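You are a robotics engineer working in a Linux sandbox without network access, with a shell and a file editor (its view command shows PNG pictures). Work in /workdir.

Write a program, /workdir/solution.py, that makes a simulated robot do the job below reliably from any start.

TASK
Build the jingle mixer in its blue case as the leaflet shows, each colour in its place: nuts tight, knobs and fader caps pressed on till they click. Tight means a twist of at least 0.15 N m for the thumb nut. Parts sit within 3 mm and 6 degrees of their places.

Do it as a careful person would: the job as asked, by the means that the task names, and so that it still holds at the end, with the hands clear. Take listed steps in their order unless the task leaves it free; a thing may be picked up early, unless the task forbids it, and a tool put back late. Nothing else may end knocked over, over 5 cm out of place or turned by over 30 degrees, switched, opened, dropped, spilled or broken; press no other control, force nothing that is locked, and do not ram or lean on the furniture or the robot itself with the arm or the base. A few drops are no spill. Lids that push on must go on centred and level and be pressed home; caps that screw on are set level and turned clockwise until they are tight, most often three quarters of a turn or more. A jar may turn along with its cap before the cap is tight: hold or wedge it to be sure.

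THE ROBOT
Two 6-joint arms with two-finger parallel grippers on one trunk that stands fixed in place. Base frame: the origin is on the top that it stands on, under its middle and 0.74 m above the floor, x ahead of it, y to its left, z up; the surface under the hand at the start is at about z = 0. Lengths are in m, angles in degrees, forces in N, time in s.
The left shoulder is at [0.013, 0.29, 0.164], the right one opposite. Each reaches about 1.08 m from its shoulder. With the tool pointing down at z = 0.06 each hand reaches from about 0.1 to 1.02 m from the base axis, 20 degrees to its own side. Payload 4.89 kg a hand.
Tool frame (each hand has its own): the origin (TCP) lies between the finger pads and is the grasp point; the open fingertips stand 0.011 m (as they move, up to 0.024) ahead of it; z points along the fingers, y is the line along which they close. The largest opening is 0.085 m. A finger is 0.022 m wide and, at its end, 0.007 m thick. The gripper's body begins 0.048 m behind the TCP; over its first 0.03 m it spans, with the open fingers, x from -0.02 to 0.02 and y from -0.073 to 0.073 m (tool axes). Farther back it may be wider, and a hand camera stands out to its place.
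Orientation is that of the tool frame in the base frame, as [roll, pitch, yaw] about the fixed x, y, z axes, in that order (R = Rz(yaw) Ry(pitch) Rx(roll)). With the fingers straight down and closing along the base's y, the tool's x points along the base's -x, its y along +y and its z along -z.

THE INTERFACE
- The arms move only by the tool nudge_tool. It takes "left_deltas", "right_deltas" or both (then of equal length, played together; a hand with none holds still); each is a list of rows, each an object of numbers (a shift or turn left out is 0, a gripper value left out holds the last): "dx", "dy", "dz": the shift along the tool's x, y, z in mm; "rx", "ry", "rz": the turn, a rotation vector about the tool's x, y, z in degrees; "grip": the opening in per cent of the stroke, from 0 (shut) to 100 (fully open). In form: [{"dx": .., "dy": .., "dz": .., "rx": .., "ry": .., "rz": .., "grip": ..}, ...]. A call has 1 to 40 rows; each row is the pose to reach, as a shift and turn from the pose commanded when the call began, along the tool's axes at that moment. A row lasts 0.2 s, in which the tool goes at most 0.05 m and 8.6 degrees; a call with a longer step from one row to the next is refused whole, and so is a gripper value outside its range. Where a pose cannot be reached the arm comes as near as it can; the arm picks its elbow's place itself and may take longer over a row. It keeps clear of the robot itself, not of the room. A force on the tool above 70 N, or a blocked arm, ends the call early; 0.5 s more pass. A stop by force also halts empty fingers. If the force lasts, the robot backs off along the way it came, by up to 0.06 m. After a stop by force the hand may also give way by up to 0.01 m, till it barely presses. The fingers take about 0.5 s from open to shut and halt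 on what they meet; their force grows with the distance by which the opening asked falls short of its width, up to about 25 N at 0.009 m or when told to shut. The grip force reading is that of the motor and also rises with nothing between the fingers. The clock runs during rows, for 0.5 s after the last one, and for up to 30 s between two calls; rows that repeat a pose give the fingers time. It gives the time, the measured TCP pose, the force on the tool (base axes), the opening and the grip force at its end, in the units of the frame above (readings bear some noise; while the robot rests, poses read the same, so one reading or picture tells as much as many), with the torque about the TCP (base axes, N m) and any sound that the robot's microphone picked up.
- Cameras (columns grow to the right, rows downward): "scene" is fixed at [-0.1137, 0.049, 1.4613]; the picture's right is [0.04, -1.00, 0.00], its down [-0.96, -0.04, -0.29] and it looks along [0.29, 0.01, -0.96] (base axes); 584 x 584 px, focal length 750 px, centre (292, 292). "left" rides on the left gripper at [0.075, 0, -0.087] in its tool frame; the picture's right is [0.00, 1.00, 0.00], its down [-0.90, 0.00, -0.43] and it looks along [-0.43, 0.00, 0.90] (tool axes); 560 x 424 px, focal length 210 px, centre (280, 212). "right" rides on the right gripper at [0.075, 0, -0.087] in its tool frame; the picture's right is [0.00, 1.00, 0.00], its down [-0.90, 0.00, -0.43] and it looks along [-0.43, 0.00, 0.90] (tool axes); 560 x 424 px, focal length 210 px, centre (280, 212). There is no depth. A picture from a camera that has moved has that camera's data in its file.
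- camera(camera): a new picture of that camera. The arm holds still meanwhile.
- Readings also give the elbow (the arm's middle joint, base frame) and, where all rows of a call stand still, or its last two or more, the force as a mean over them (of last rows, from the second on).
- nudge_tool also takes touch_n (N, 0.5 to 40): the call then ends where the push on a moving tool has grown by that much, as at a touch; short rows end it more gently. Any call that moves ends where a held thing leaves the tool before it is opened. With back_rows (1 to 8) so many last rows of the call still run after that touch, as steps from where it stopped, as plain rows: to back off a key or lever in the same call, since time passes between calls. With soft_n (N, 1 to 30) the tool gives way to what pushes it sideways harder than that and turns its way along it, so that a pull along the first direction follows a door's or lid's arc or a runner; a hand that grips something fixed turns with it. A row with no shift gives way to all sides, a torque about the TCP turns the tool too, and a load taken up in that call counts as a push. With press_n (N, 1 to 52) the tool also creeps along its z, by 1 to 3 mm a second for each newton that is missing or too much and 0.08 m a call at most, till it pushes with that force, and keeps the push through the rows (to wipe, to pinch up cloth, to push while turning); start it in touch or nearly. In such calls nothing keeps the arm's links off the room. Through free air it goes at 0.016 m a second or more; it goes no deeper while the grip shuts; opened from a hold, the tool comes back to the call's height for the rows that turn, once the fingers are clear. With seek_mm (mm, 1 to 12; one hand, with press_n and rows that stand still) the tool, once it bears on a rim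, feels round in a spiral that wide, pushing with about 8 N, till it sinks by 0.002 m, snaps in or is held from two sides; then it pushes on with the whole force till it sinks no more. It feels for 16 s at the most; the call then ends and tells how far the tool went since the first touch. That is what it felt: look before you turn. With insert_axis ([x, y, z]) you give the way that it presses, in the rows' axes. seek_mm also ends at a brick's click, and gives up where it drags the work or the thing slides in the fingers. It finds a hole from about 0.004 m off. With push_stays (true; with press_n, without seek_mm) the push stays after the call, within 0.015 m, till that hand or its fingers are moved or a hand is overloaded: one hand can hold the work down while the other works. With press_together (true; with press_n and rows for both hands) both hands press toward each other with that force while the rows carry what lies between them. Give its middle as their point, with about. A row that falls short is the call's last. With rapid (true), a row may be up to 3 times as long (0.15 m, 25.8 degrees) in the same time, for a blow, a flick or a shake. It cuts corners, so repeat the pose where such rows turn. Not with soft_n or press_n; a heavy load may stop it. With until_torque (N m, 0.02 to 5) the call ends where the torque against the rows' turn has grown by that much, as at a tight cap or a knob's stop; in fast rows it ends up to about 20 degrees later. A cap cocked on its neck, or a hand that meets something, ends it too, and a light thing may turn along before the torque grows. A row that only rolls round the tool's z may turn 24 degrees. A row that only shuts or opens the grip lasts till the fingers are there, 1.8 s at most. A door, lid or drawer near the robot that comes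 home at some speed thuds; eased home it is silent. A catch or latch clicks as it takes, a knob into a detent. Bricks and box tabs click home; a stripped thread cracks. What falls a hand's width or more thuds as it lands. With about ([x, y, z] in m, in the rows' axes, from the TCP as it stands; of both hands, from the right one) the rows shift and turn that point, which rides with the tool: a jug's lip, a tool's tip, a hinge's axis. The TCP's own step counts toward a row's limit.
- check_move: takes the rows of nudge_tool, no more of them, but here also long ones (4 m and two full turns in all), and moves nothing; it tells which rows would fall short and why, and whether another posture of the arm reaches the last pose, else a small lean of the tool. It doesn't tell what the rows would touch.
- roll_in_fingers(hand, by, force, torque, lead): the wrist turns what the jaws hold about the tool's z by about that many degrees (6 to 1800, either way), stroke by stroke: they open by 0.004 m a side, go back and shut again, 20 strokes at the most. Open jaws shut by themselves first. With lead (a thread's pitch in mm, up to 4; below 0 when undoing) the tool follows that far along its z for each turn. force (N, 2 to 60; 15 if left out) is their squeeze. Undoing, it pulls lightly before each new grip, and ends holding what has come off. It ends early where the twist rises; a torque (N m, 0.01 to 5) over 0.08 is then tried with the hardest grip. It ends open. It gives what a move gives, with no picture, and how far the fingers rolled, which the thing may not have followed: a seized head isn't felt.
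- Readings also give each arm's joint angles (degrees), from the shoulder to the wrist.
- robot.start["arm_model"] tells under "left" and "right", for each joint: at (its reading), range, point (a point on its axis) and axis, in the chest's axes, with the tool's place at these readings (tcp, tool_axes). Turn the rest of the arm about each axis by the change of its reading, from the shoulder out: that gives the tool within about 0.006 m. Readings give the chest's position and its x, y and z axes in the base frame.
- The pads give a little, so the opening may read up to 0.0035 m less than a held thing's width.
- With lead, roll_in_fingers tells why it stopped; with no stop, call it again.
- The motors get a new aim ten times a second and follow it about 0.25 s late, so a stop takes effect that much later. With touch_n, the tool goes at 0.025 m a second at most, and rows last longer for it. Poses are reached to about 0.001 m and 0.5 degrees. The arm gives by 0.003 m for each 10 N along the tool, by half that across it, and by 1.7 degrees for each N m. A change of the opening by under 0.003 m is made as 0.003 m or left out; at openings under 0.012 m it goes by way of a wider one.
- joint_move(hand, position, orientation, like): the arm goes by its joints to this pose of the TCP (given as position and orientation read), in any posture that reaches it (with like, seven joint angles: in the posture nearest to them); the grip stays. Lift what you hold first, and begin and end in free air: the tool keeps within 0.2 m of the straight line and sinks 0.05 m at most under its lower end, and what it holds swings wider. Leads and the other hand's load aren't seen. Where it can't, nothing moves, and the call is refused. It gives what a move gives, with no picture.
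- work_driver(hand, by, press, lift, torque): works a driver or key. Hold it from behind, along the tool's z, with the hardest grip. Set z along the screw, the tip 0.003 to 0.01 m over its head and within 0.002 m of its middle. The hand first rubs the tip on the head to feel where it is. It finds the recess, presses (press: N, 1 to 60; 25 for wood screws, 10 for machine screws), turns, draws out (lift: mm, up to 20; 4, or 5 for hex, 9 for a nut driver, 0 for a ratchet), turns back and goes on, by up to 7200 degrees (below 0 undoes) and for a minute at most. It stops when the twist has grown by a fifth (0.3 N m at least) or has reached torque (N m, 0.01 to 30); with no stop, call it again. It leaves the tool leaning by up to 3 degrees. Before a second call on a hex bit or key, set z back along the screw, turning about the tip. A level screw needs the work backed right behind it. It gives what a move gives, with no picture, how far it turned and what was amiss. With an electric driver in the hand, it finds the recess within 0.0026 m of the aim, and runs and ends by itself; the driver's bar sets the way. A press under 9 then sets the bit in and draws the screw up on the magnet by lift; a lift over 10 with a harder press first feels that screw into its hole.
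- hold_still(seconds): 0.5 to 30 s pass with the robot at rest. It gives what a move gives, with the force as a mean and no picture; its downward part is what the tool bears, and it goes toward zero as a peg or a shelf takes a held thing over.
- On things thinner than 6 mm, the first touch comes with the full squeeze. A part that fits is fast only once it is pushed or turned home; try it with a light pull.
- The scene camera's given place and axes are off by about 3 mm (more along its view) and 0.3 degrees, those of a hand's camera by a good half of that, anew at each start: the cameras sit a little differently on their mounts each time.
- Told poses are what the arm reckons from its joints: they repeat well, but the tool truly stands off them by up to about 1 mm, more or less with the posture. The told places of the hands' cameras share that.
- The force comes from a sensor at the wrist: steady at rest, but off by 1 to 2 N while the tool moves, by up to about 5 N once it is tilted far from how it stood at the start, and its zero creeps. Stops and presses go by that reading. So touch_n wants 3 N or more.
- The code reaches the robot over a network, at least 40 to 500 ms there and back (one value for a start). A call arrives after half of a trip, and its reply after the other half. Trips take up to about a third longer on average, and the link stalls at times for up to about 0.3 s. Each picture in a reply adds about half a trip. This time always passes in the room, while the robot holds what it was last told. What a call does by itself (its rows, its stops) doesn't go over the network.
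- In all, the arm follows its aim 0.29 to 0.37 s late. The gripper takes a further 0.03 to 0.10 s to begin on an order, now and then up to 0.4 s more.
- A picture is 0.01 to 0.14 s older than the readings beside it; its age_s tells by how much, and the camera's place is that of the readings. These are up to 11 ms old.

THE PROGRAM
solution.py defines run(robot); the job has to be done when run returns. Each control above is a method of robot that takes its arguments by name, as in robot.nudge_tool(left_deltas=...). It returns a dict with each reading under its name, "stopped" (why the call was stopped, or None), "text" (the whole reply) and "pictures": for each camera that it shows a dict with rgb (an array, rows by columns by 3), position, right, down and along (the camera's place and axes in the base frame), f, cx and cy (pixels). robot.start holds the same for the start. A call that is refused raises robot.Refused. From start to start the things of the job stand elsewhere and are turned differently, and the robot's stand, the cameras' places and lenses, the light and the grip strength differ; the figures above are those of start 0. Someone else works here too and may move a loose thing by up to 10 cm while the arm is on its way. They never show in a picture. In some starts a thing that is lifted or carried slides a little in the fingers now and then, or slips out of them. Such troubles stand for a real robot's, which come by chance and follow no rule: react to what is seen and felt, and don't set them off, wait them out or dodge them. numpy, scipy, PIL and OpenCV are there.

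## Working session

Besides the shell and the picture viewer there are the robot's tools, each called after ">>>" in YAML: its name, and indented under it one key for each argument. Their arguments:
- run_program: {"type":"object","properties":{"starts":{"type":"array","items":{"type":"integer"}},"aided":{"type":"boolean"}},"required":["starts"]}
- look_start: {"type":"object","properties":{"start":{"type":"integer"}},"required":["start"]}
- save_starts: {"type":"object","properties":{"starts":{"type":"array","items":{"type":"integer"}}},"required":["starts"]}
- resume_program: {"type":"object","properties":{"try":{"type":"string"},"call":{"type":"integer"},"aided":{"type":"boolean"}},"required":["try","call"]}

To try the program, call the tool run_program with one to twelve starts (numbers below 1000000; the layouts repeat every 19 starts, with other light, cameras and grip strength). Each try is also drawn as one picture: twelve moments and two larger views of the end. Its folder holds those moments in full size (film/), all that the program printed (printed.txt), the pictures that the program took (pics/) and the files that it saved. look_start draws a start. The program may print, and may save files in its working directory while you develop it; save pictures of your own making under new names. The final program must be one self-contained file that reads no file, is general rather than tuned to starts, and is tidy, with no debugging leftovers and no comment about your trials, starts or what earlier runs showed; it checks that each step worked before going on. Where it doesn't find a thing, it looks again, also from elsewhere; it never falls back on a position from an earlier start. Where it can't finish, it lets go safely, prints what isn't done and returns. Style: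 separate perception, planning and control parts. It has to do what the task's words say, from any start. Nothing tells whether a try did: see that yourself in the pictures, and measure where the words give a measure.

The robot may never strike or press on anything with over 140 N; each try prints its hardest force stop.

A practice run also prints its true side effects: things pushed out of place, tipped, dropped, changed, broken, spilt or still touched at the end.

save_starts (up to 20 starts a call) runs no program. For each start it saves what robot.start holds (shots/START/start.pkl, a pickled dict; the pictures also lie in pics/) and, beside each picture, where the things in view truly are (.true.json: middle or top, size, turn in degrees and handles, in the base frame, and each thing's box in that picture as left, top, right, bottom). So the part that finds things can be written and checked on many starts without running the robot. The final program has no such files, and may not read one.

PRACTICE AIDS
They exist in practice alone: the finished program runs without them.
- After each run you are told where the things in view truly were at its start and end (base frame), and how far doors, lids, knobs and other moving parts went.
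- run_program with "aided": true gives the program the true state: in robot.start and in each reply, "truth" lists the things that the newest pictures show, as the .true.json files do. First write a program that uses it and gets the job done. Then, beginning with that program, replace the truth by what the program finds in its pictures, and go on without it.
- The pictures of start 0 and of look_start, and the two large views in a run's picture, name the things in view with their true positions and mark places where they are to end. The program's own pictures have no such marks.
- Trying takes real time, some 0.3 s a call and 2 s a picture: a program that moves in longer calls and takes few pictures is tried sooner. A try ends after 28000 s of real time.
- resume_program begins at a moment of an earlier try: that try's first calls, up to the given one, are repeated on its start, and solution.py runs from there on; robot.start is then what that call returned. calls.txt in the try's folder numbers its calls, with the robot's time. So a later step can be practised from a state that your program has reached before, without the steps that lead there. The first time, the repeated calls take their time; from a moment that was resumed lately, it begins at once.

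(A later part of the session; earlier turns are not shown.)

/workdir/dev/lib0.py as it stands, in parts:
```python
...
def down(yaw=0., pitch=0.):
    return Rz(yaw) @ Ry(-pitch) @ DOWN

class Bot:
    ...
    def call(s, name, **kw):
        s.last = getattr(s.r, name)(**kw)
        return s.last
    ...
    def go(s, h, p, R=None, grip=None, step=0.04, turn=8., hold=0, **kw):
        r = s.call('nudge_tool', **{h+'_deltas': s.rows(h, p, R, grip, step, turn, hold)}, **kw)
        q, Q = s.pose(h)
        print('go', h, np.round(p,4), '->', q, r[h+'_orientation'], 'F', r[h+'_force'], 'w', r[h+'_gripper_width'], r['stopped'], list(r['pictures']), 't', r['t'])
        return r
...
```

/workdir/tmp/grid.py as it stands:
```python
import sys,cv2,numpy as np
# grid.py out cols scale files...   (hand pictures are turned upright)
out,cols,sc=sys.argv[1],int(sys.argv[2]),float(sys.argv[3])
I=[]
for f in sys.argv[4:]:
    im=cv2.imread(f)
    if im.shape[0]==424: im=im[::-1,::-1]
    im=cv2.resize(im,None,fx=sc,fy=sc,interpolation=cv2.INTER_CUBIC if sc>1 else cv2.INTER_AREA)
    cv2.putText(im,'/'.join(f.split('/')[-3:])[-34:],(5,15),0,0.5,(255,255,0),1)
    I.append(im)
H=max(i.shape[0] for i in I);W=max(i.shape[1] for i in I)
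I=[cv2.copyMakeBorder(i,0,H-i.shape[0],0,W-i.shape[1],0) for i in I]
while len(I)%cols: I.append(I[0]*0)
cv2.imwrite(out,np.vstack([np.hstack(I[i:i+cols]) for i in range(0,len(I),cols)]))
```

```bash
cd /workdir; R=runs/004_start0; python3 tmp/grid.py tmp/a.png 3 1.15 $R/b9.png $R/b11.png $R/p6.png $R/p7.png $R/c6.png $R/c7.png $R/s1.png $R/s5.png $R/s6.png;  python3 tmp/grid.py tmp/b.png 3 1 $R/g100.png $R/g50.png $R/g35.png $R/g25.png $R/g15.png $R/g0.png; head -28 $R/printed.txt | cut -c1-130
```

```text
go left [0.4  0.1  0.32] -> [0.3997 0.1006 0.3205] [-180.0, 0.2, -179.9] F [0.1, 0.1, -0.4] w 0.0853 None [] t 1.7
go left [0.3054 0.425  0.1198] -> [0.3054 0.4245 0.12  ] [-180.0, 0.0, -179.9] F [-0.1, -0.3, -0.1] w 0.0853 None [] t 4.8
go left [0.2852 0.39   0.1198] -> [0.2854 0.3908 0.1198] [-179.8, 0.0, 119.8] F [0.4, 0.1, 0.1] w 0.0853 None [] t 7.6
go left [0.2448 0.39   0.1198] -> [0.2465 0.39   0.1193] [-179.8, 0.0, 62.4] F [0.4, 0.5, -0.5] w 0.0853 None [] t 10.5
go left [0.2252 0.418  0.1198] -> [0.2465 0.39   0.1193] [-179.8, 0.0, 62.4] F [0.7, 0.2, -0.6] w 0.0853 None [] t 11.6
go left [0.2685 0.3848 0.1198] -> [0.2682 0.3844 0.1202] [179.9, 0.0, 94.9] F [-0.2, 0.1, 0.0] w 0.0853 None [] t 13.8
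go left [0.3054 0.425  0.1198] -> [0.306  0.4255 0.12  ] [179.8, -0.1, -179.9] F [-0.2, 0.2, -0.3] w 0.0853 None [] t 17.3
go left [0.2852 0.46   0.1198] -> [0.2849 0.4598 0.1197] [-179.9, -0.3, -120.1] F [0.2, 0.3, -0.6] w 0.0853 None [] t 20.1
go left [0.2448 0.46   0.1198] -> [0.2547 0.4596 0.1193] [-180.0, 0.0, -74.9] F [0.4, 0.3, -0.2] w 0.0853 None [] t 22.4
go left [0.3054 0.425  0.1198] -> [0.3053 0.4257 0.1197] [-179.8, 0.0, -179.8] F [-0.2, 0.2, -0.2] w 0.0853 None [] t 26.4
go left [0.265  0.4101 0.1266] -> [0.2648 0.4101 0.1269] [-179.7, 30.3, -90.3] F [-1.4, 1.2, 0.4] w 0.0853 None [] t 30.1
go left [0.3054 0.425  0.1198] -> [0.3049 0.4251 0.1194] [-179.9, 0.1, -179.8] F [-0.2, 0.1, 0.0] w 0.0853 None [] t 33.8
go left [0.265  0.4399 0.1266] -> [0.2933 0.429  0.122 ] [-174.5, 8.7, 153.4] F [0.6, 0.1, -0.1] w 0.0853 None [] t 35.6
go left [0.52   0.4073 0.1395] -> [0.5201 0.4083 0.1391] [180.0, -0.3, 90.1] F [-0.7, -0.2, -0.2] w 0.0853 None [] t 38.5
go left [0.546  0.418  0.1395] -> [0.5454 0.4178 0.1391] [-179.8, 0.0, 135.0] F [-0.3, -0.1, 0.2] w 0.0853 None [] t 41.0
go left [0.5567 0.444  0.1395] -> [0.5568 0.4443 0.14  ] [-179.8, 0.0, -179.9] F [-0.1, -0.3, -0.1] w 0.0853 None [] t 43.4
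go left [0.546  0.47   0.1395] -> [0.5461 0.4694 0.1395] [-180.0, 0.1, -135.1] F [0.4, -0.4, 0.1] w 0.0853 None [] t 45.9
go left [0.52   0.4807 0.1395] -> [0.5198 0.4808 0.1391] [179.8, 0.0, -89.9] F [0.4, -0.3, -0.1] w 0.0853 None [] t 48.3
go left [0.4986 0.444  0.1342] -> [0.4984 0.4442 0.1342] [179.8, 30.1, -180.0] F [-0.4, 2.0, 0.9] w 0.0853 None [] t 52.0
go left [0.4332 0.5373 0.1109] -> [0.4334 0.5375 0.1112] [-180.0, 35.3, 133.1] F [1.5, 0.8, 0.2] w 0.0853 None [] t 54.4
go left [0.4327 0.5232 0.1109] -> [0.4333 0.5232 0.1108] [179.9, 35.1, -137.5] F [-1.4, 2.6, 1.4] w 0.0853 None [] t 58.2
go left [0.3 0.3 0.2] -> [0.2999 0.2997 0.2   ] [179.9, 0.1, -179.7] F [-0.4, 0.2, 0.5] w 0.0853 None [] t 60.5
go left [0.3086 0.11   0.1397] -> [0.3086 0.1092 0.1393] [-180.0, -0.2, -179.9] F [0.0, 0.3, 0.5] w 0.0853 None [] t 62.7
go left [0.27   0.1486 0.1397] -> [0.2707 0.149  0.1398] [179.9, -0.3, -90.2] F [0.4, 0.1, 0.4] w 0.0853 None [] t 66.3
go left [0.2973 0.1373 0.1397] -> [0.2969 0.1378 0.14  ] [179.7, 0.1, -135.1] F [-0.6, 0.4, -0.1] w 0.0853 None [] t 68.8
go left [0.2973 0.0827 0.1397] -> [0.2978 0.0819 0.1398] [180.0, 0.3, 135.1] F [-0.2, 0.5, 0.0] w 0.0853 None [] t 72.4
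go left [0.27   0.0714 0.1397] -> [0.2697 0.0721 0.1399] [-179.8, -0.1, 90.0] F [0.0, 0.2, 0.3] w 0.0853 None [] t 74.9
go left [0.2427 0.0827 0.1397] -> [0.2424 0.0822 0.1392] [179.9, -0.1, 44.9] F [0.3, 0.0, 0.3] w 0.0853 None [] t 77.3
```

View /workdir/tmp/a.png

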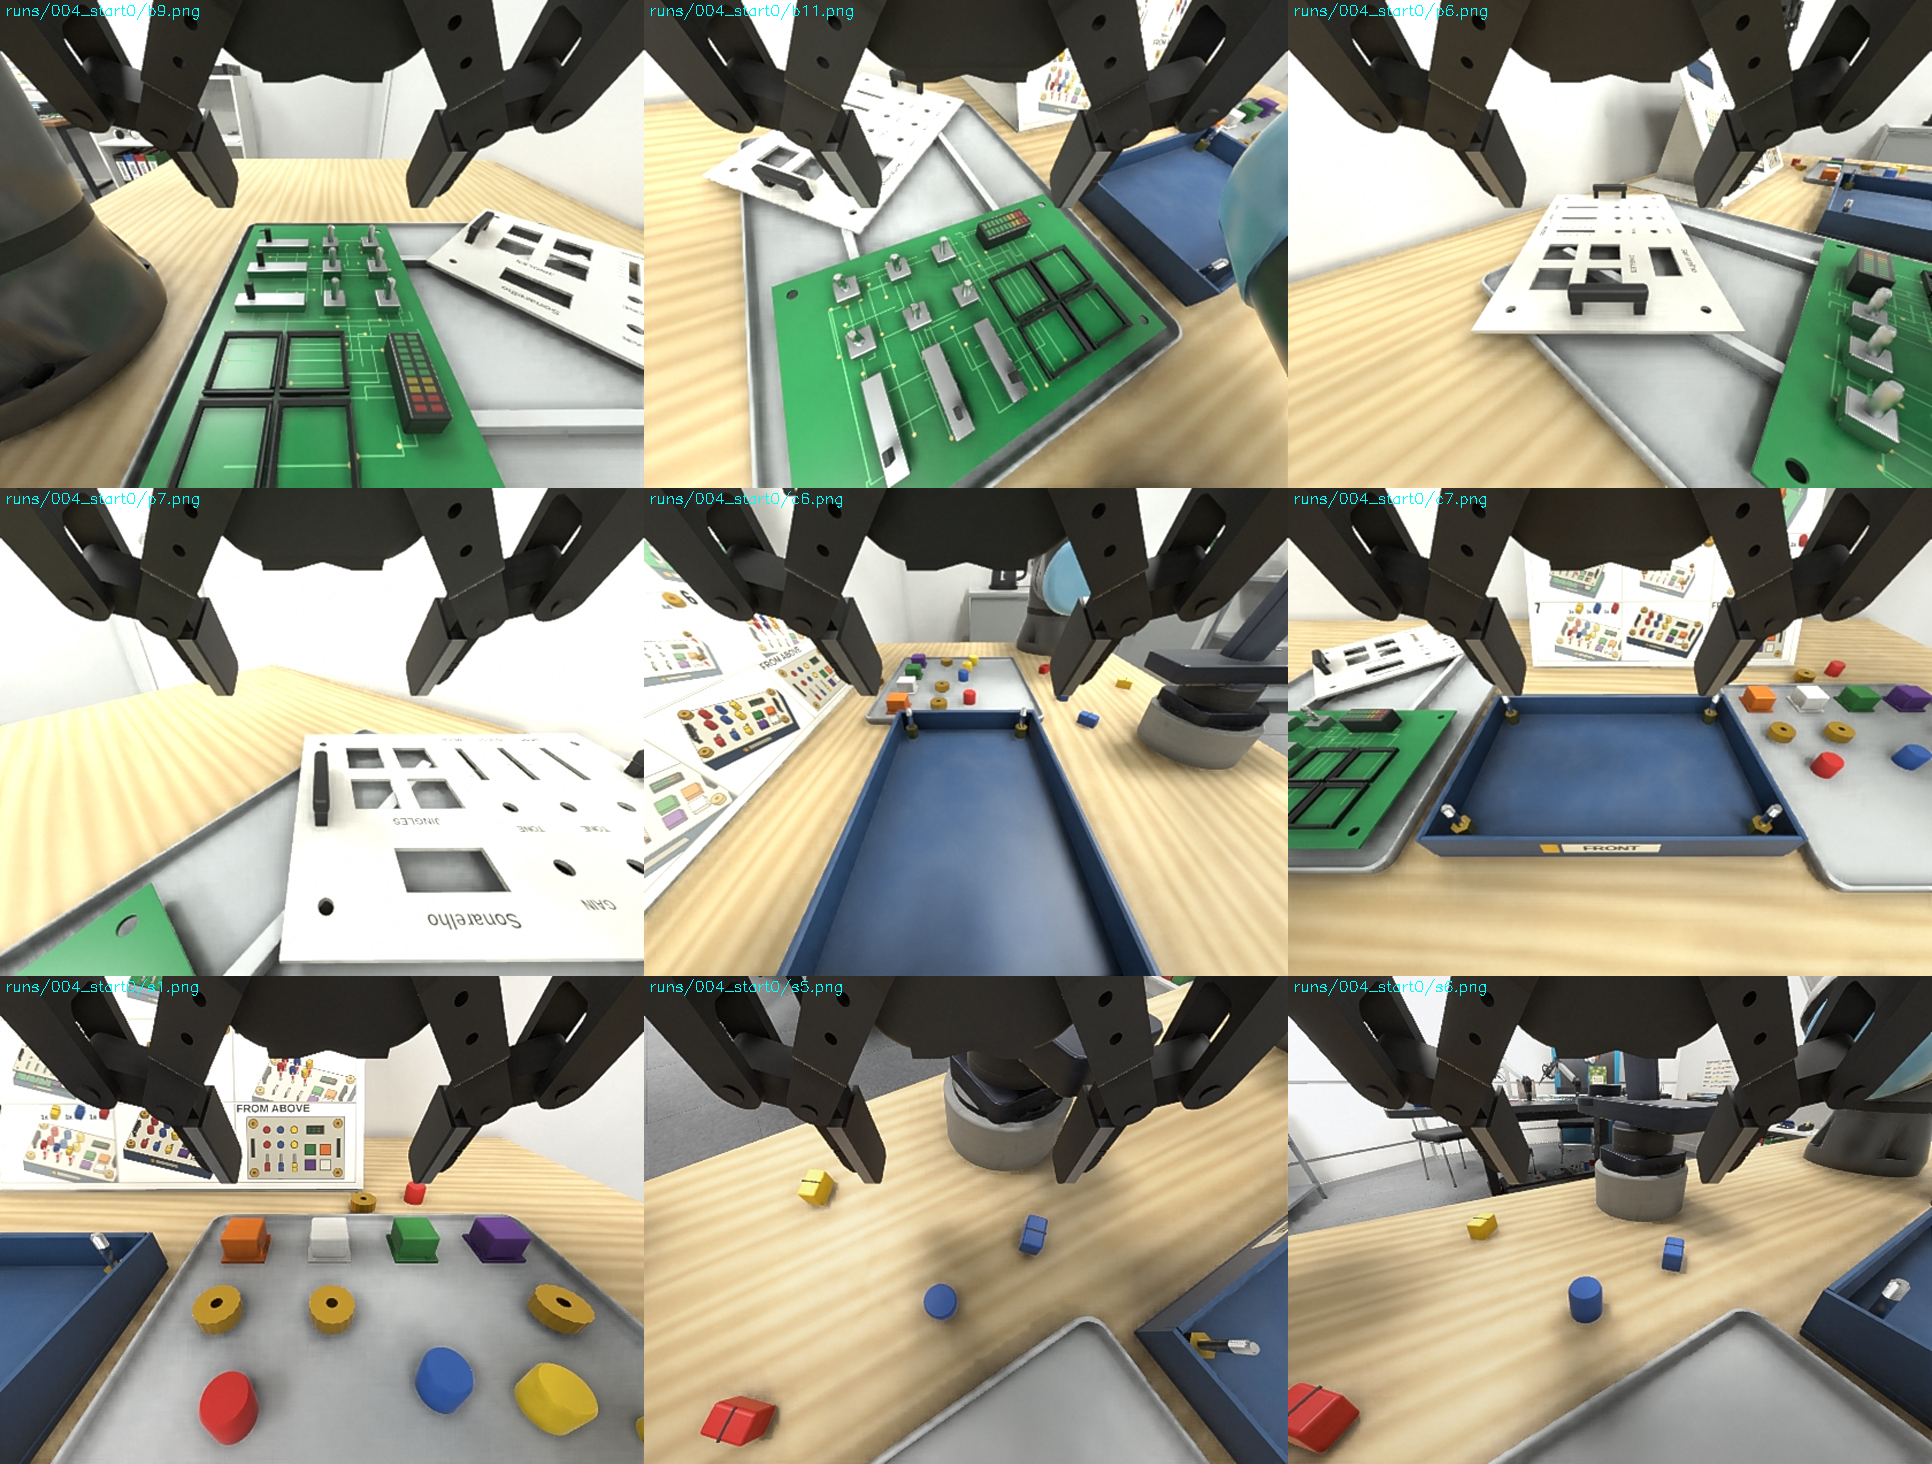

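View /workdir/tmp/b.png

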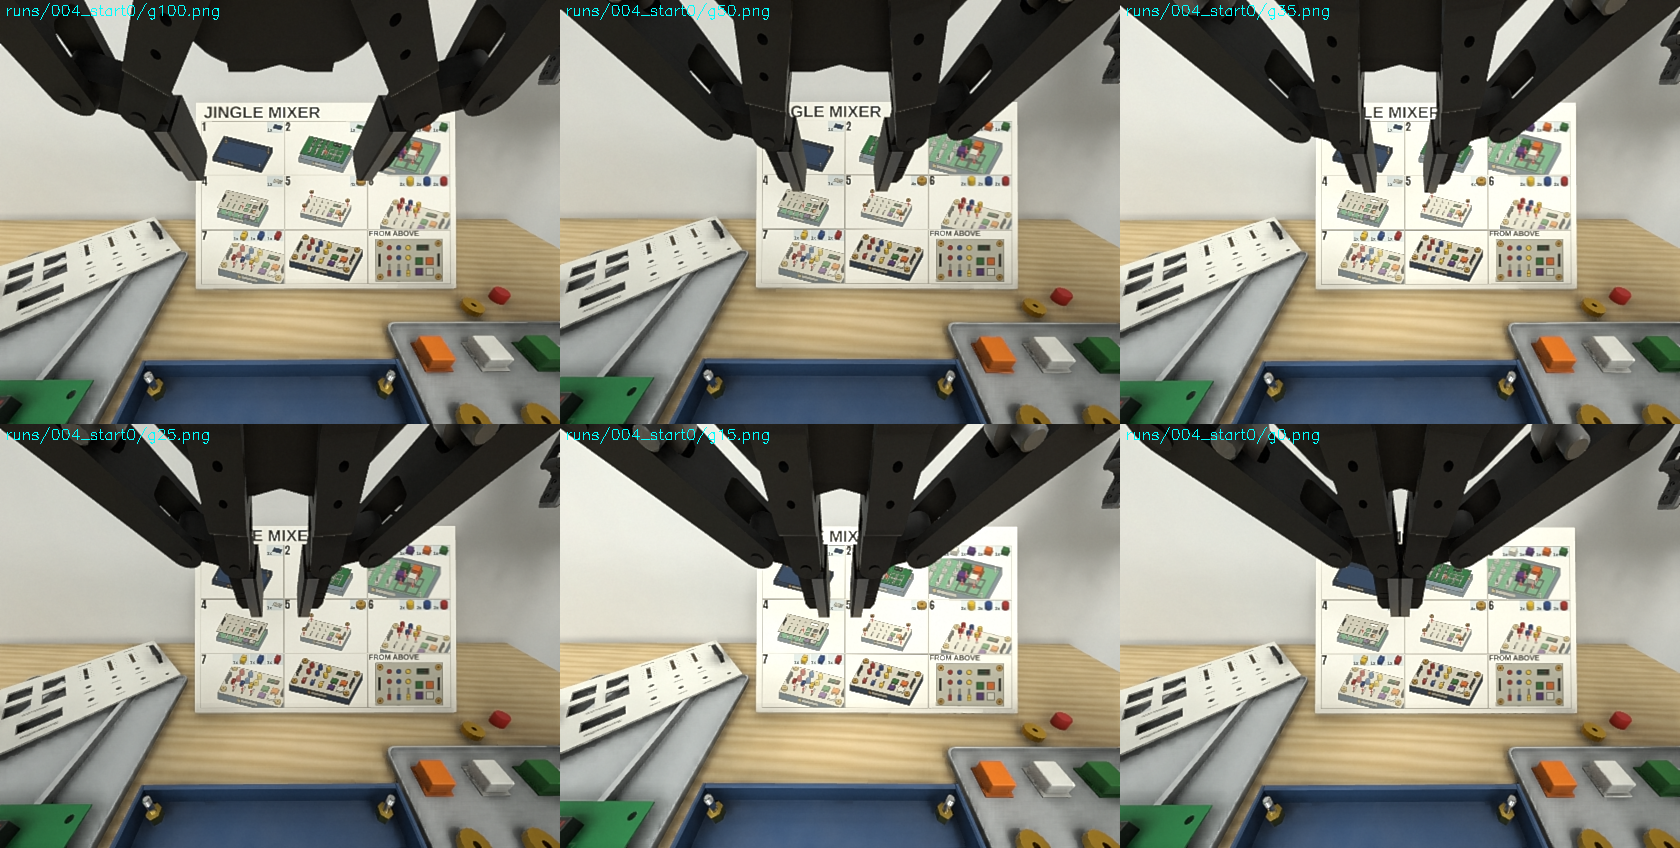

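```bash
cd /workdir; cat dev/lib0.py > solution.py; cat >> solution.py <<'E'

def run(robot):
    b = Bot(robot)
    h='left'
    b.go(h, [0.40, 0.1, 0.32], down(0, 0))
    b.go(h, [0.27, 0.1, 0.12], down(0, 0))
    def nd(n=1, **d):
        kw = {k: d.pop(k) for k in ('touch_n',) if k in d}
        r = b.call('nudge_tool', left_deltas=[d]*n, **kw)
        print(n, d, kw, np.round(np.array(r['left_position'])*1000,1), r['left_orientation'], r['left_joint angles'], r['left_force'], r['t'])
    for i in range(3): nd(dx=0)
    r = b.call('hold_still', seconds=2); print(r['left_position'], r['left_orientation'])
    for i in range(8): nd(dx=0.2)
    for i in range(8): nd(dx=-0.2)
    for i in range(6): nd(dy=0.2)
    for i in range(8): nd(dy=-0.2)
    for i in range(6): nd(dz=0.2)
    for i in range(6): nd(dz=-0.2)
    for i in range(4): nd(dz=5)
    for i in range(4): nd(dz=-5)
    for i in range(4): nd(dz=5, touch_n=5)
    for i in range(5): nd(ry=0.1)
    for i in range(6): nd(ry=-0.1)
    for i in range(4): nd(rz=0.1)
    for i in range(6): nd(rz=-0.1)
    b.go(h, [0.27, 0.39, 0.12], down(-90, 0))
    r = robot.check_move(left_deltas=[dict(rz=10*i) for i in range(1,10)])
    print(r)
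    r = robot.check_move(left_deltas=[dict(rz=-10*i) for i in range(1,4)])
    print(r)
    r = b.go(h, [0.22, 0.39, 0.12], down(-170, 0)); print(r['text'])
E
```

```text
(no output)
```

>>> run_program:
  starts: [0]

```text
start 0: the program ran to its end; ended at 82 s after 85 calls; force stops 0; side effects: none; picture: runs/005_start0/film.png
truly, at the start (base frame, m): circuit board middle [0.265, 0.425, 0.032], turned -90.0 degrees; front panel middle [0.522, 0.444, 0.029], turned 133.0 degrees; green jingle pad middle [0.371, -0.208, 0.015], turned -90.0 degrees; orange jingle pad middle [0.371, -0.08, 0.015], turned -90.0 degrees; purple jingle pad middle [0.371, -0.272, 0.015], turned -90.0 degrees; white jingle pad middle [0.371, -0.144, 0.015], turned -90.0 degrees; thumb nut middle [0.311, -0.08, 0.011], turned -90.0 degrees; thumb nut middle [0.311, -0.144, 0.011], turned -90.0 degrees; thumb nut middle [0.434, -0.179, 0.007], turned -92.0 degrees; thumb nut middle [0.311, -0.272, 0.011], turned -90.0 degrees; red knob middle [0.265, -0.101, 0.014], turned -126.0 degrees; red knob middle [0.454, -0.237, 0.01], turned -6.0 degrees; blue knob middle [0.275, -0.192, 0.014], turned 16.0 degrees; blue knob middle [0.111, -0.119, 0.01], turned 52.0 degrees; yellow knob middle [0.268, -0.235, 0.014], turned -116.0 degrees; yellow knob middle [0.254, -0.276, 0.014], turned -90.0 degrees
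truly, at the end (base frame, m): circuit board middle [0.265, 0.425, 0.032], turned -90.0 degrees; front panel middle [0.522, 0.444, 0.029], turned 133.0 degrees; green jingle pad middle [0.371, -0.208, 0.015], turned -90.0 degrees; orange jingle pad middle [0.371, -0.08, 0.015], turned -90.0 degrees; purple jingle pad middle [0.371, -0.272, 0.015], turned -90.0 degrees; white jingle pad middle [0.371, -0.144, 0.015], turned -90.0 degrees; thumb nut middle [0.311, -0.08, 0.011], turned -90.0 degrees; thumb nut middle [0.311, -0.144, 0.011], turned -90.0 degrees; thumb nut middle [0.434, -0.179, 0.007], turned -92.0 degrees; thumb nut middle [0.311, -0.272, 0.011], turned -90.0 degrees; red knob middle [0.265, -0.101, 0.014], turned -126.0 degrees; red knob middle [0.454, -0.237, 0.01], turned -6.0 degrees; blue knob middle [0.275, -0.192, 0.014], turned 16.0 degrees; blue knob middle [0.111, -0.119, 0.01], turned 52.0 degrees; yellow knob middle [0.268, -0.235, 0.014], turned -116.0 degrees; yellow knob middle [0.254, -0.276, 0.014], turned -90.0 degrees
269.3  99.4 100.7] [180.0, 0.0, 179.6] [36.4, -6.5, 0.0, 134.9, 128.4, 90.0, 36.0] [0.1, -0.2, 0.2] 71.0
1 {'rz': -0.1} {} [269.3  99.4 100.7] [180.0, 0.0, 179.6] [36.4, -6.5, 0.0, 134.9, 128.4, 90.0, 36.0] [0.1, -0.3, 0.3] 71.9
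1 {'rz': -0.1} {} [269.3  99.4 100.7] [180.0, 0.0, 179.6] [36.4, -6.5, 0.0, 134.9, 128.4, 90.0, 36.0] [0.1, -0.5, 0.3] 72.8
1 {'rz': -0.1} {} [269.3  99.4 100.7] [180.0, 0.0, 179.6] [36.4, -6.5, 0.0, 134.9, 128.4, 90.0, 36.0] [0.2, -0.4, 0.1] 73.8
1 {'rz': -0.1} {} [269.3  99.4 100.7] [180.0, 0.0, 179.6] [36.4, -6.5, 0.0, 134.9, 128.4, 90.0, 36.0] [0.0, -0.2, 0.3] 74.7
1 {'rz': -0.1} {} [269.3  99.4 100.7] [180.0, 0.0, -179.9] [36.4, -6.5, 0.0, 134.9, 128.4, 90.0, 36.5] [0.2, 0.0, 0.3] 75.6
1 {'rz': -0.1} {} [269.3  99.4 100.7] [180.0, 0.0, -179.9] [36.4, -6.5, 0.0, 134.9, 128.4, 90.0, 36.5] [0.0, -0.1, 0.4] 76.5
go left [0.27 0.39 0.12] -> [0.2701 0.3897 0.1201] [-179.7, 0.1, 90.0] F [-0.2, -0.4, 0.0] w 0.0853 None [] t 79.6
{'stopped': None, 'text': 'left hand would fall short: row 6, 7, 8, 9 (row 6: joint 6 at its end (1 is at the shoulder); short by 0.001 m and 5.0 degrees; another posture of the arm reaches the last pose)', 'left hand would fall short': 'row 6, 7, 8, 9 (row 6: joint 6 at its end (1 is at the shoulder); short by 0.001 m and 5.0 degrees; another posture of the arm reaches the last pose)', 'pictures': {}}
{'stopped': None, 'text': 'every row is in reach', 'every row is in reach': '', 'pictures': {}}
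go left [0.22 0.39 0.12] -> [0.2474 0.3896 0.1196] [-179.9, -0.3, 52.5] F [0.2, 0.2, 0.1] w 0.0853 None [] t 81.8
t: 81.8
left_position: [0.2474, 0.3896, 0.1196]
left_orientation: [-179.9, -0.3, 52.5]
left_force: [0.2, 0.2, 0.1]
left_wrist_torque: [0.0, 0.03, 0.01]
left_gripper_width: 0.0853
left_finger_force: 0.1
left_joint angles: [-35.5, -57.1, 0.0, 152.0, 95.2, 90.1, -162.9]
left_elbow: [-0.226, 0.2072, 0.3949]
left hand out of reach, approached as far as the arm can: row 6 (row 6: the arm would meet the robot's body; short by 0.004 m and 6.0 degrees)
right_position: [0.5938, -0.334, 0.3006]
right_orientation: [-180.0, 0.0, -180.0]
right_force: [0.4, 0.1, 0.3]
right_wrist_torque: [-0.02, 0.07, 0.01]
right_gripper_width: 0.0853
right_finger_force: 0.2
right_joint angles: [-5.2, 4.6, 0.0, 92.0, 96.6, 90.0, -5.2]
right_elbow: [0.0949, -0.416, 0.5877]
left joints allow a turn about the tool's z of: [10.0, -20.0]
chest position: [-0.0001, -0.0002, 0.1641]
chest axes: [[1.0, 0.0, 0.0], [0.0, 1.0, 0.0], [0.0, 0.0, 1.0]]
```

```bash
cd /workdir; cat runs/005_start0/printed.txt | head -85 | cut -c1-1500
```

```text
go left [0.4  0.1  0.32] -> [0.3995 0.1007 0.32  ] [-180.0, 0.2, -179.9] F [0.2, -0.1, -0.2] w 0.0853 None [] t 1.7
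go left [0.27 0.1  0.12] -> [0.2694 0.1001 0.1202] [179.9, 0.0, -179.9] F [0.0, -0.1, 0.0] w 0.0853 None [] t 3.6
1 {'dx': 0} {} [269.7 100.2 120.6] [-180.0, 0.0, -179.9] [36.2, -8.8, 0.0, 133.2, 124.3, 90.0, 36.3] [0.0, -0.2, 0.0] 4.5
1 {'dx': 0} {} [269.7 100.2 120.6] [-180.0, 0.0, -179.9] [36.2, -8.8, 0.0, 133.2, 124.3, 90.0, 36.3] [0.1, 0.0, -0.1] 5.4
1 {'dx': 0} {} [269.7 100.2 120.6] [-180.0, 0.0, -179.9] [36.2, -8.8, 0.0, 133.2, 124.3, 90.0, 36.3] [0.3, -0.2, -0.1] 6.3
[0.2697, 0.1002, 0.1206] [-180.0, 0.0, -179.9]
1 {'dx': 0.2} {} [269.7 100.2 120.6] [-180.0, 0.0, -179.9] [36.2, -8.8, 0.0, 133.2, 124.3, 90.0, 36.3] [0.3, -0.1, -0.1] 9.8
1 {'dx': 0.2} {} [269.7 100.2 120.6] [-180.0, 0.0, -179.9] [36.2, -8.8, 0.0, 133.2, 124.3, 90.0, 36.3] [0.3, -0.2, -0.2] 10.7
1 {'dx': 0.2} {} [268.8 100.1 120.6] [-180.0, 0.0, -179.9] [36.3, -8.9, 0.0, 133.3, 124.3, 90.0, 36.4] [0.4, 0.0, -0.1] 11.6
1 {'dx': 0.2} {} [268.8 100.2 120.6] [-180.0, 0.0, -179.9] [36.3, -8.9, 0.0, 133.3, 124.3, 90.0, 36.4] [0.4, 0.2, -0.2] 12.5
1 {'dx': 0.2} {} [268.8 100.1 120.6] [-180.0, 0.0, -179.9] [36.3, -8.9, 0.0, 133.3, 124.3, 90.0, 36.4] [0.5, -0.1, -0.1] 13.4
1 {'dx': 0.2} {} [268.8 100.1 120.6] [-180.0, 0.0, -179.9] [36.3, -8.9, 0.0, 133.3, 124.3, 90.0, 36.4] [0.4, -0.2, 0.0] 14.3
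1 {'dx': 0.2} {} [268.8 100.1 120.6] [-180.0, 0.0, -179.9] [36.3, -8.9, 0.0, 133.3, 124.3, 90.0, 36.4] [0.4, -0.1, 0.0] 15.2
1 {'dx': 0.2} {} [267.7 100.2 120.7] [-180.0, 0.0, -179.9] [36.4, -9.0, 0.0, 133.3, 124.3, 90.0, 36.5] [0.5, -0.2, 0.2] 16.1
1 {'dx': -0.2} {} [267.8 100.2 120.7] [-180.0, 0.0, -179.9] [36.4, -9.0, 0.0, 133.3, 124.3, 90.0, 36.5] [0.4, -0.2, -0.2] 17.0
1 {'dx': -0.2} {} [268.8 100.4 120.3] [-180.0, 0.0, -179.9] [36.3, -8.9, 0.0, 133.3, 124.3, 90.0, 36.4] [0.2, 0.1, -0.2] 18.0
1 {'dx': -0.2} {} [268.7 100.4 120.4] [-180.0, 0.0, -179.9] [36.3, -8.9, 0.0, 133.3, 124.4, 90.0, 36.4] [0.4, 0.0, 0.0] 18.9
1 {'dx': -0.2} {} [268.8 100.4 120.3] [-180.0, 0.0, -179.9] [36.3, -8.9, 0.0, 133.3, 124.4, 90.0, 36.4] [0.1, -0.2, 0.0] 19.8
1 {'dx': -0.2} {} [268.7 100.4 120.4] [-180.0, 0.0, -179.9] [36.3, -8.9, 0.0, 133.3, 124.4, 90.0, 36.4] [0.3, 0.2, -0.2] 20.7
1 {'dx': -0.2} {} [268.7 100.4 120.4] [-180.0, 0.0, -179.9] [36.3, -8.9, 0.0, 133.3, 124.4, 90.0, 36.4] [0.3, 0.2, 0.0] 21.6
1 {'dx': -0.2} {} [269.9 100.3 120.4] [-180.0, 0.0, -179.9] [36.2, -8.8, 0.0, 133.2, 124.4, 90.0, 36.3] [0.0, -0.1, -0.3] 22.4
1 {'dx': -0.2} {} [269.8 100.3 120.4] [-180.0, 0.0, -179.9] [36.2, -8.8, 0.0, 133.2, 124.4, 90.0, 36.3] [0.2, 0.2, -0.4] 23.4
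1 {'dy': 0.2} {} [269.8 100.3 120.4] [-180.0, 0.0, -179.9] [36.2, -8.8, 0.0, 133.2, 124.4, 90.0, 36.3] [0.2, 0.0, -0.3] 24.2
1 {'dy': 0.2} {} [269.8 100.3 120.4] [-180.0, 0.0, -179.9] [36.2, -8.8, 0.0, 133.2, 124.4, 90.0, 36.3] [0.0, -0.1, -0.1] 25.1
1 {'dy': 0.2} {} [269.8 100.3 120.4] [-180.0, 0.0, -179.9] [36.2, -8.8, 0.0, 133.2, 124.4, 90.0, 36.3] [0.1, 0.0, -0.3] 26.1
1 {'dy': 0.2} {} [269.8 100.3 120.4] [-180.0, 0.0, -179.9] [36.2, -8.8, 0.0, 133.2, 124.4, 90.0, 36.3] [0.1, -0.1, 0.0] 26.9
1 {'dy': 0.2} {} [269.9 101.3 120.5] [-180.0, 0.0, -179.9] [36.1, -9.0, 0.0, 133.3, 124.4, 90.0, 36.2] [0.2, 0.1, -0.5] 27.9
1 {'dy': 0.2} {} [269.8 101.3 120.5] [-180.0, 0.0, -179.9] [36.1, -9.0, 0.0, 133.3, 124.4, 90.0, 36.2] [0.3, -0.1, -0.3] 28.7
1 {'dy': -0.2} {} [269.8 101.3 120.5] [-180.0, 0.0, -179.9] [36.1, -9.0, 0.0, 133.3, 124.4, 90.0, 36.2] [0.2, -0.2, -0.4] 29.6
1 {'dy': -0.2} {} [269.8 101.3 120.5] [-180.0, 0.0, -179.9] [36.1, -9.0, 0.0, 133.3, 124.4, 90.0, 36.2] [0.2, 0.1, -0.4] 30.5
1 {'dy': -0.2} {} [269.8 100.3 120.6] [-180.0, 0.0, -179.9] [36.3, -8.8, 0.0, 133.2, 124.4, 90.0, 36.3] [-0.1, -0.2, -0.2] 31.4
1 {'dy': -0.2} {} [269.8 100.4 120.6] [-180.0, 0.0, -179.9] [36.2, -8.8, 0.0, 133.2, 124.4, 90.0, 36.3] [-0.2, 0.0, -0.3] 32.3
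1 {'dy': -0.2} {} [269.8 100.4 120.6] [-180.0, 0.0, -179.9] [36.2, -8.8, 0.0, 133.2, 124.4, 90.0, 36.3] [-0.2, 0.2, 0.0] 33.2
1 {'dy': -0.2} {} [269.8 100.4 120.6] [-180.0, 0.0, -179.9] [36.2, -8.8, 0.0, 133.2, 124.4, 90.0, 36.3] [-0.3, 0.2, 0.0] 34.1
1 {'dy': -0.2} {} [269.8 100.4 120.6] [-180.0, 0.0, -179.9] [36.2, -8.8, 0.0, 133.2, 124.4, 90.0, 36.3] [-0.1, 0.1, -0.2] 35.0
1 {'dy': -0.2} {} [269.8  99.2 120.3] [-180.0, 0.0, -179.9] [36.4, -8.7, 0.0, 133.1, 124.4, 90.0, 36.4] [-0.2, 0.3, -0.1] 35.9
1 {'dz': 0.2} {} [269.8  99.3 120.3] [-180.0, 0.0, -179.9] [36.4, -8.7, 0.0, 133.1, 124.4, 90.0, 36.4] [-0.2, 0.2, 0.1] 36.8
1 {'dz': 0.2} {} [269.8  99.3 120.3] [-180.0, 0.0, -179.9] [36.4, -8.7, 0.0, 133.1, 124.4, 90.0, 36.4] [-0.3, 0.4, -0.2] 37.7
1 {'dz': 0.2} {} [269.8  99.2 120.3] [-180.0, 0.0, -179.9] [36.4, -8.7, 0.0, 133.1, 124.4, 90.0, 36.4] [-0.5, 0.1, 0.1] 38.6
1 {'dz': 0.2} {} [269.6  99.1 119.4] [-180.0, 0.0, -179.9] [36.4, -8.6, 0.0, 133.2, 124.6, 90.0, 36.4] [-0.2, 0.1, -0.3] 39.5
1 {'dz': 0.2} {} [269.6  99.1 119.3] [-180.0, 0.0, -179.9] [36.4, -8.6, 0.0, 133.2, 124.6, 90.0, 36.4] [-0.4, 0.2, -0.3] 40.4
1 {'dz': 0.2} {} [269.6  99.1 119.4] [-180.0, 0.0, -179.9] [36.4, -8.6, 0.0, 133.2, 124.6, 90.0, 36.4] [0.0, 0.4, 0.1] 41.3
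1 {'dz': -0.2} {} [269.6  99.1 119.3] [-180.0, 0.0, -179.9] [36.4, -8.6, 0.0, 133.2, 124.6, 90.0, 36.4] [-0.3, 0.2, 0.1] 42.2
1 {'dz': -0.2} {} [269.6  99.1 119.4] [-180.0, 0.0, -179.9] [36.4, -8.6, 0.0, 133.2, 124.6, 90.0, 36.4] [-0.2, 0.1, -0.1] 43.1
1 {'dz': -0.2} {} [269.6  99.1 120.2] [-180.0, 0.0, -179.9] [36.4, -8.7, 0.0, 133.1, 124.4, 90.0, 36.4] [0.1, 0.2, -0.3] 44.0
1 {'dz': -0.2} {} [269.7  99.  120.2] [-180.0, 0.0, -179.9] [36.4, -8.7, 0.0, 133.1, 124.4, 90.0, 36.4] [0.0, 0.1, -0.1] 44.9
1 {'dz': -0.2} {} [269.7  99.1 120.2] [-180.0, 0.0, -179.9] [36.4, -8.7, 0.0, 133.1, 124.4, 90.0, 36.4] [0.2, -0.1, -0.1] 45.8
1 {'dz': -0.2} {} [269.7  99.  120.2] [-180.0, 0.0, -179.9] [36.4, -8.7, 0.0, 133.1, 124.4, 90.0, 36.4] [0.0, -0.3, -0.2] 46.7
1 {'dz': 5} {} [269.8  98.8 115.9] [-180.0, 0.0, -179.9] [36.4, -8.2, 0.0, 133.5, 125.4, 90.0, 36.4] [0.0, 0.2, 0.1] 47.6
1 {'dz': 5} {} [269.8  99.1 110.3] [-180.0, 0.0, -179.9] [36.4, -7.5, 0.0, 134.0, 126.4, 90.0, 36.4] [0.1, -0.1, 0.5] 48.5
1 {'dz': 5} {} [269.8  99.4 105.8] [-180.0, 0.0, -179.9] [36.3, -7.1, 0.0, 134.4, 127.3, 90.0, 36.4] [-0.2, 0.1, 0.3] 49.4
1 {'dz': 5} {} [269.6  99.2 100.5] [-180.0, 0.0, -179.9] [36.4, -6.5, 0.0, 134.9, 128.4, 90.0, 36.4] [0.1, -0.1, 0.2] 50.3
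1 {'dz': -5} {} [269.6  99.2 105.8] [-180.0, 0.0, -179.9] [36.4, -7.1, 0.0, 134.5, 127.4, 90.0, 36.4] [0.1, -0.1, -0.1] 51.2
1 {'dz': -5} {} [269.4  99.5 110.7] [-180.0, 0.0, -179.9] [36.4, -7.6, 0.0, 134.1, 126.4, 90.0, 36.4] [0.0, 0.1, -0.1] 52.1
1 {'dz': -5} {} [269.7  99.3 115.6] [-180.0, 0.0, -179.9] [36.4, -8.2, 0.0, 133.6, 125.4, 90.0, 36.4] [0.1, -0.1, 0.0] 53.0
1 {'dz': -5} {} [269.3  99.5 120.8] [-180.0, 0.0, -179.9] [36.4, -8.8, 0.0, 133.1, 124.3, 90.0, 36.4] [-0.2, 0.0, 0.1] 53.9
1 {'dz': 5} {'touch_n': 5} [269.6  99.2 115.5] [-180.0, 0.0, -179.9] [36.4, -8.2, 0.0, 133.6, 125.4, 90.0, 36.4] [0.3, 0.0, 0.4] 54.8
1 {'dz': 5} {'touch_n': 5} [269.6  99.2 110.3] [-180.0, 0.0, -179.9] [36.4, -7.6, 0.0, 134.1, 126.4, 90.0, 36.4] [-0.4, 0.1, 0.3] 55.7
1 {'dz': 5} {'touch_n': 5} [269.4  99.  105.8] [-180.0, 0.0, -179.9] [36.4, -7.1, 0.0, 134.5, 127.3, 90.0, 36.5] [0.2, 0.1, 0.3] 56.6
1 {'dz': 5} {'touch_n': 5} [269.4  99.4 100.8] [-180.0, 0.0, -179.9] [36.4, -6.5, 0.0, 134.9, 128.4, 90.0, 36.5] [-0.2, 0.0, 0.3] 57.5
1 {'ry': 0.1} {} [269.4  99.4 100.8] [-180.0, 0.0, -179.9] [36.4, -6.5, 0.0, 134.9, 128.4, 90.0, 36.5] [-0.2, 0.2, 0.3] 58.4
1 {'ry': 0.1} {} [269.5  99.4 100.7] [180.0, -0.5, -179.9] [36.2, -6.4, 0.0, 134.7, 127.9, 89.7, 36.2] [-0.1, -0.1, 0.6] 59.3
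1 {'ry': 0.1} {} [269.5  99.4 100.7] [180.0, -0.5, -179.9] [36.2, -6.4, 0.0, 134.7, 127.9, 89.7, 36.2] [0.0, -0.3, 0.8] 60.2
1 {'ry': 0.1} {} [269.5  99.4 100.7] [180.0, -0.5, -179.9] [36.2, -6.4, 0.0, 134.7, 127.9, 89.7, 36.2] [-0.2, -0.1, 0.5] 61.1
1 {'ry': 0.1} {} [269.5  99.4 100.7] [180.0, -0.5, -179.9] [36.2, -6.4, 0.0, 134.7, 127.9, 89.7, 36.2] [-0.1, -0.1, 0.5] 62.0
1 {'ry': -0.1} {} [269.5  99.4 100.7] [180.0, -0.5, -179.9] [36.2, -6.4, 0.0, 134.7, 127.9, 89.7, 36.2] [-0.1, -0.1, 0.4] 62.9
1 {'ry': -0.1} {} [269.5  99.4 100.7] [180.0, -0.5, -179.9] [36.2, -6.4, 0.0, 134.7, 127.9, 89.7, 36.2] [-0.2, -0.2, 0.7] 63.8
1 {'ry': -0.1} {} [269.5  99.4 100.7] [180.0, -0.5, -179.9] [36.2, -6.4, 0.0, 134.7, 127.9, 89.7, 36.2] [0.1, -0.2, 0.7] 64.7
1 {'ry': -0.1} {} [269.5  99.4 100.7] [180.0, -0.5, -179.9] [36.2, -6.4, 0.0, 134.7, 127.9, 89.7, 36.2] [-0.3, -0.1, 0.6] 65.6
1 {'ry': -0.1} {} [269.5  99.4 100.7] [180.0, -0.5, -179.9] [36.2, -6.4, 0.0, 134.7, 127.9, 89.7, 36.2] [0.0, -0.1, 0.6] 66.5
1 {'ry': -0.1} {} [269.4  99.3 100.8] [-180.0, 0.0, -179.9] [36.4, -6.5, 0.0, 134.9, 128.4, 90.0, 36.5] [0.2, 0.0, 0.4] 67.4
1 {'rz': 0.1} {} [269.4  99.4 100.7] [180.0, 0.0, 179.5] [36.4, -6.5, 0.0, 134.9, 128.4, 90.0, 35.9] [0.1, 0.0, 0.2] 68.3
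1 {'rz': 0.1} {} [269.3  99.4 100.7] [180.0, 0.0, 179.6] [36.4, -6.5, 0.0, 134.9, 128.4, 90.0, 36.0] [-0.1, -0.3, 0.3] 69.2
1 {'rz': 0.1} {} [269.3  99.4 100.7] [180.0, 0.0, 179.6] [36.4, -6.5, 0.0, 134.9, 128.4, 90.0, 36.0] [0.0, -0.3, 0.3] 70.1
1 {'rz': 0.1} {} [269.3  99.4 100.7] [180.0, 0.0, 179.6] [36.4, -6.5, 0.0, 134.9, 128.4, 90.0, 36.0] [0.1, -0.2, 0.2] 71.0
1 {'rz': -0.1} {} [269.3  99.4 100.7] [180.0, 0.0, 179.6] [36.4, -6.5, 0.0, 134.9, 128.4, 90.0, 36.0] [0.1, -0.3, 0.3] 71.9
1 {'rz': -0.1} {} [269.3  99.4 100.7] [180.0, 0.0, 179.6] [36.4, -6.5, 0.0, 134.9, 128.4, 90.0, 36.0] [0.1, -0.5, 0.3] 72.8
1 {'rz': -0.1} {} [269.3  99.4 100.7] [180.0, 0.0, 179.6] [36.4, -6.5, 0.0, 134.9, 128.4, 90.0, 36.0] [0.2, -0.4, 0.1] 73.8
1 {'rz': -0.1} {} [269.3  99.4 100.7] [180.0, 0.0, 179.6] [36.4, -6.5, 0.0, 134.9, 128.4, 90.0, 36.0] [0.0, -0.2, 0.3] 74.7
1 {'rz': -0.1} {} [269.3  99.4 100.7] [180.0, 0.0, -179.9] [36.4, -6.5, 0.0, 134.9, 128.4, 90.0, 36.5] [0.2, 0.0, 0.3] 75.6
1 {'rz': -0.1} {} [269.3  99.4 100.7] [180.0, 0.0, -179.9] [36.4, -6.5, 0.0, 134.9, 128.4, 90.0, 36.5] [0.0, -0.1, 0.4] 76.5
go left [0.27 0.39 0.12] -> [0.2701 0.3897 0.1201] [-179.7, 0.1, 90.0] F [-0.2, -0.4, 0.0] w 0.0853 None [] t 79.6
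{'stopped': None, 'text': 'left hand would fall short: row 6, 7, 8, 9 (row 6: joint 6 at its end (1 is at the shoulder); short by 0.001 m and 5.0 degrees; another posture of the arm reaches the last pose)', 'left hand would fall short': 'row 6, 7, 8, 9 (row 6: joint 6 at its end (1 is at the shoulder); short by 0.001 m and 5.0 degrees; another posture of the arm reaches the last pose)', 'pictures': {}}
{'stopped': None, 'text': 'every row is in reach', 'every row is in reach': '', 'pictures': {}}
go left [0.22 0.39 0.12] -> [0.2474 0.3896 0.1196] [-179.9, -0.3, 52.5] F [0.2, 0.2, 0.1] w 0.0853 None [] t 81.8
```

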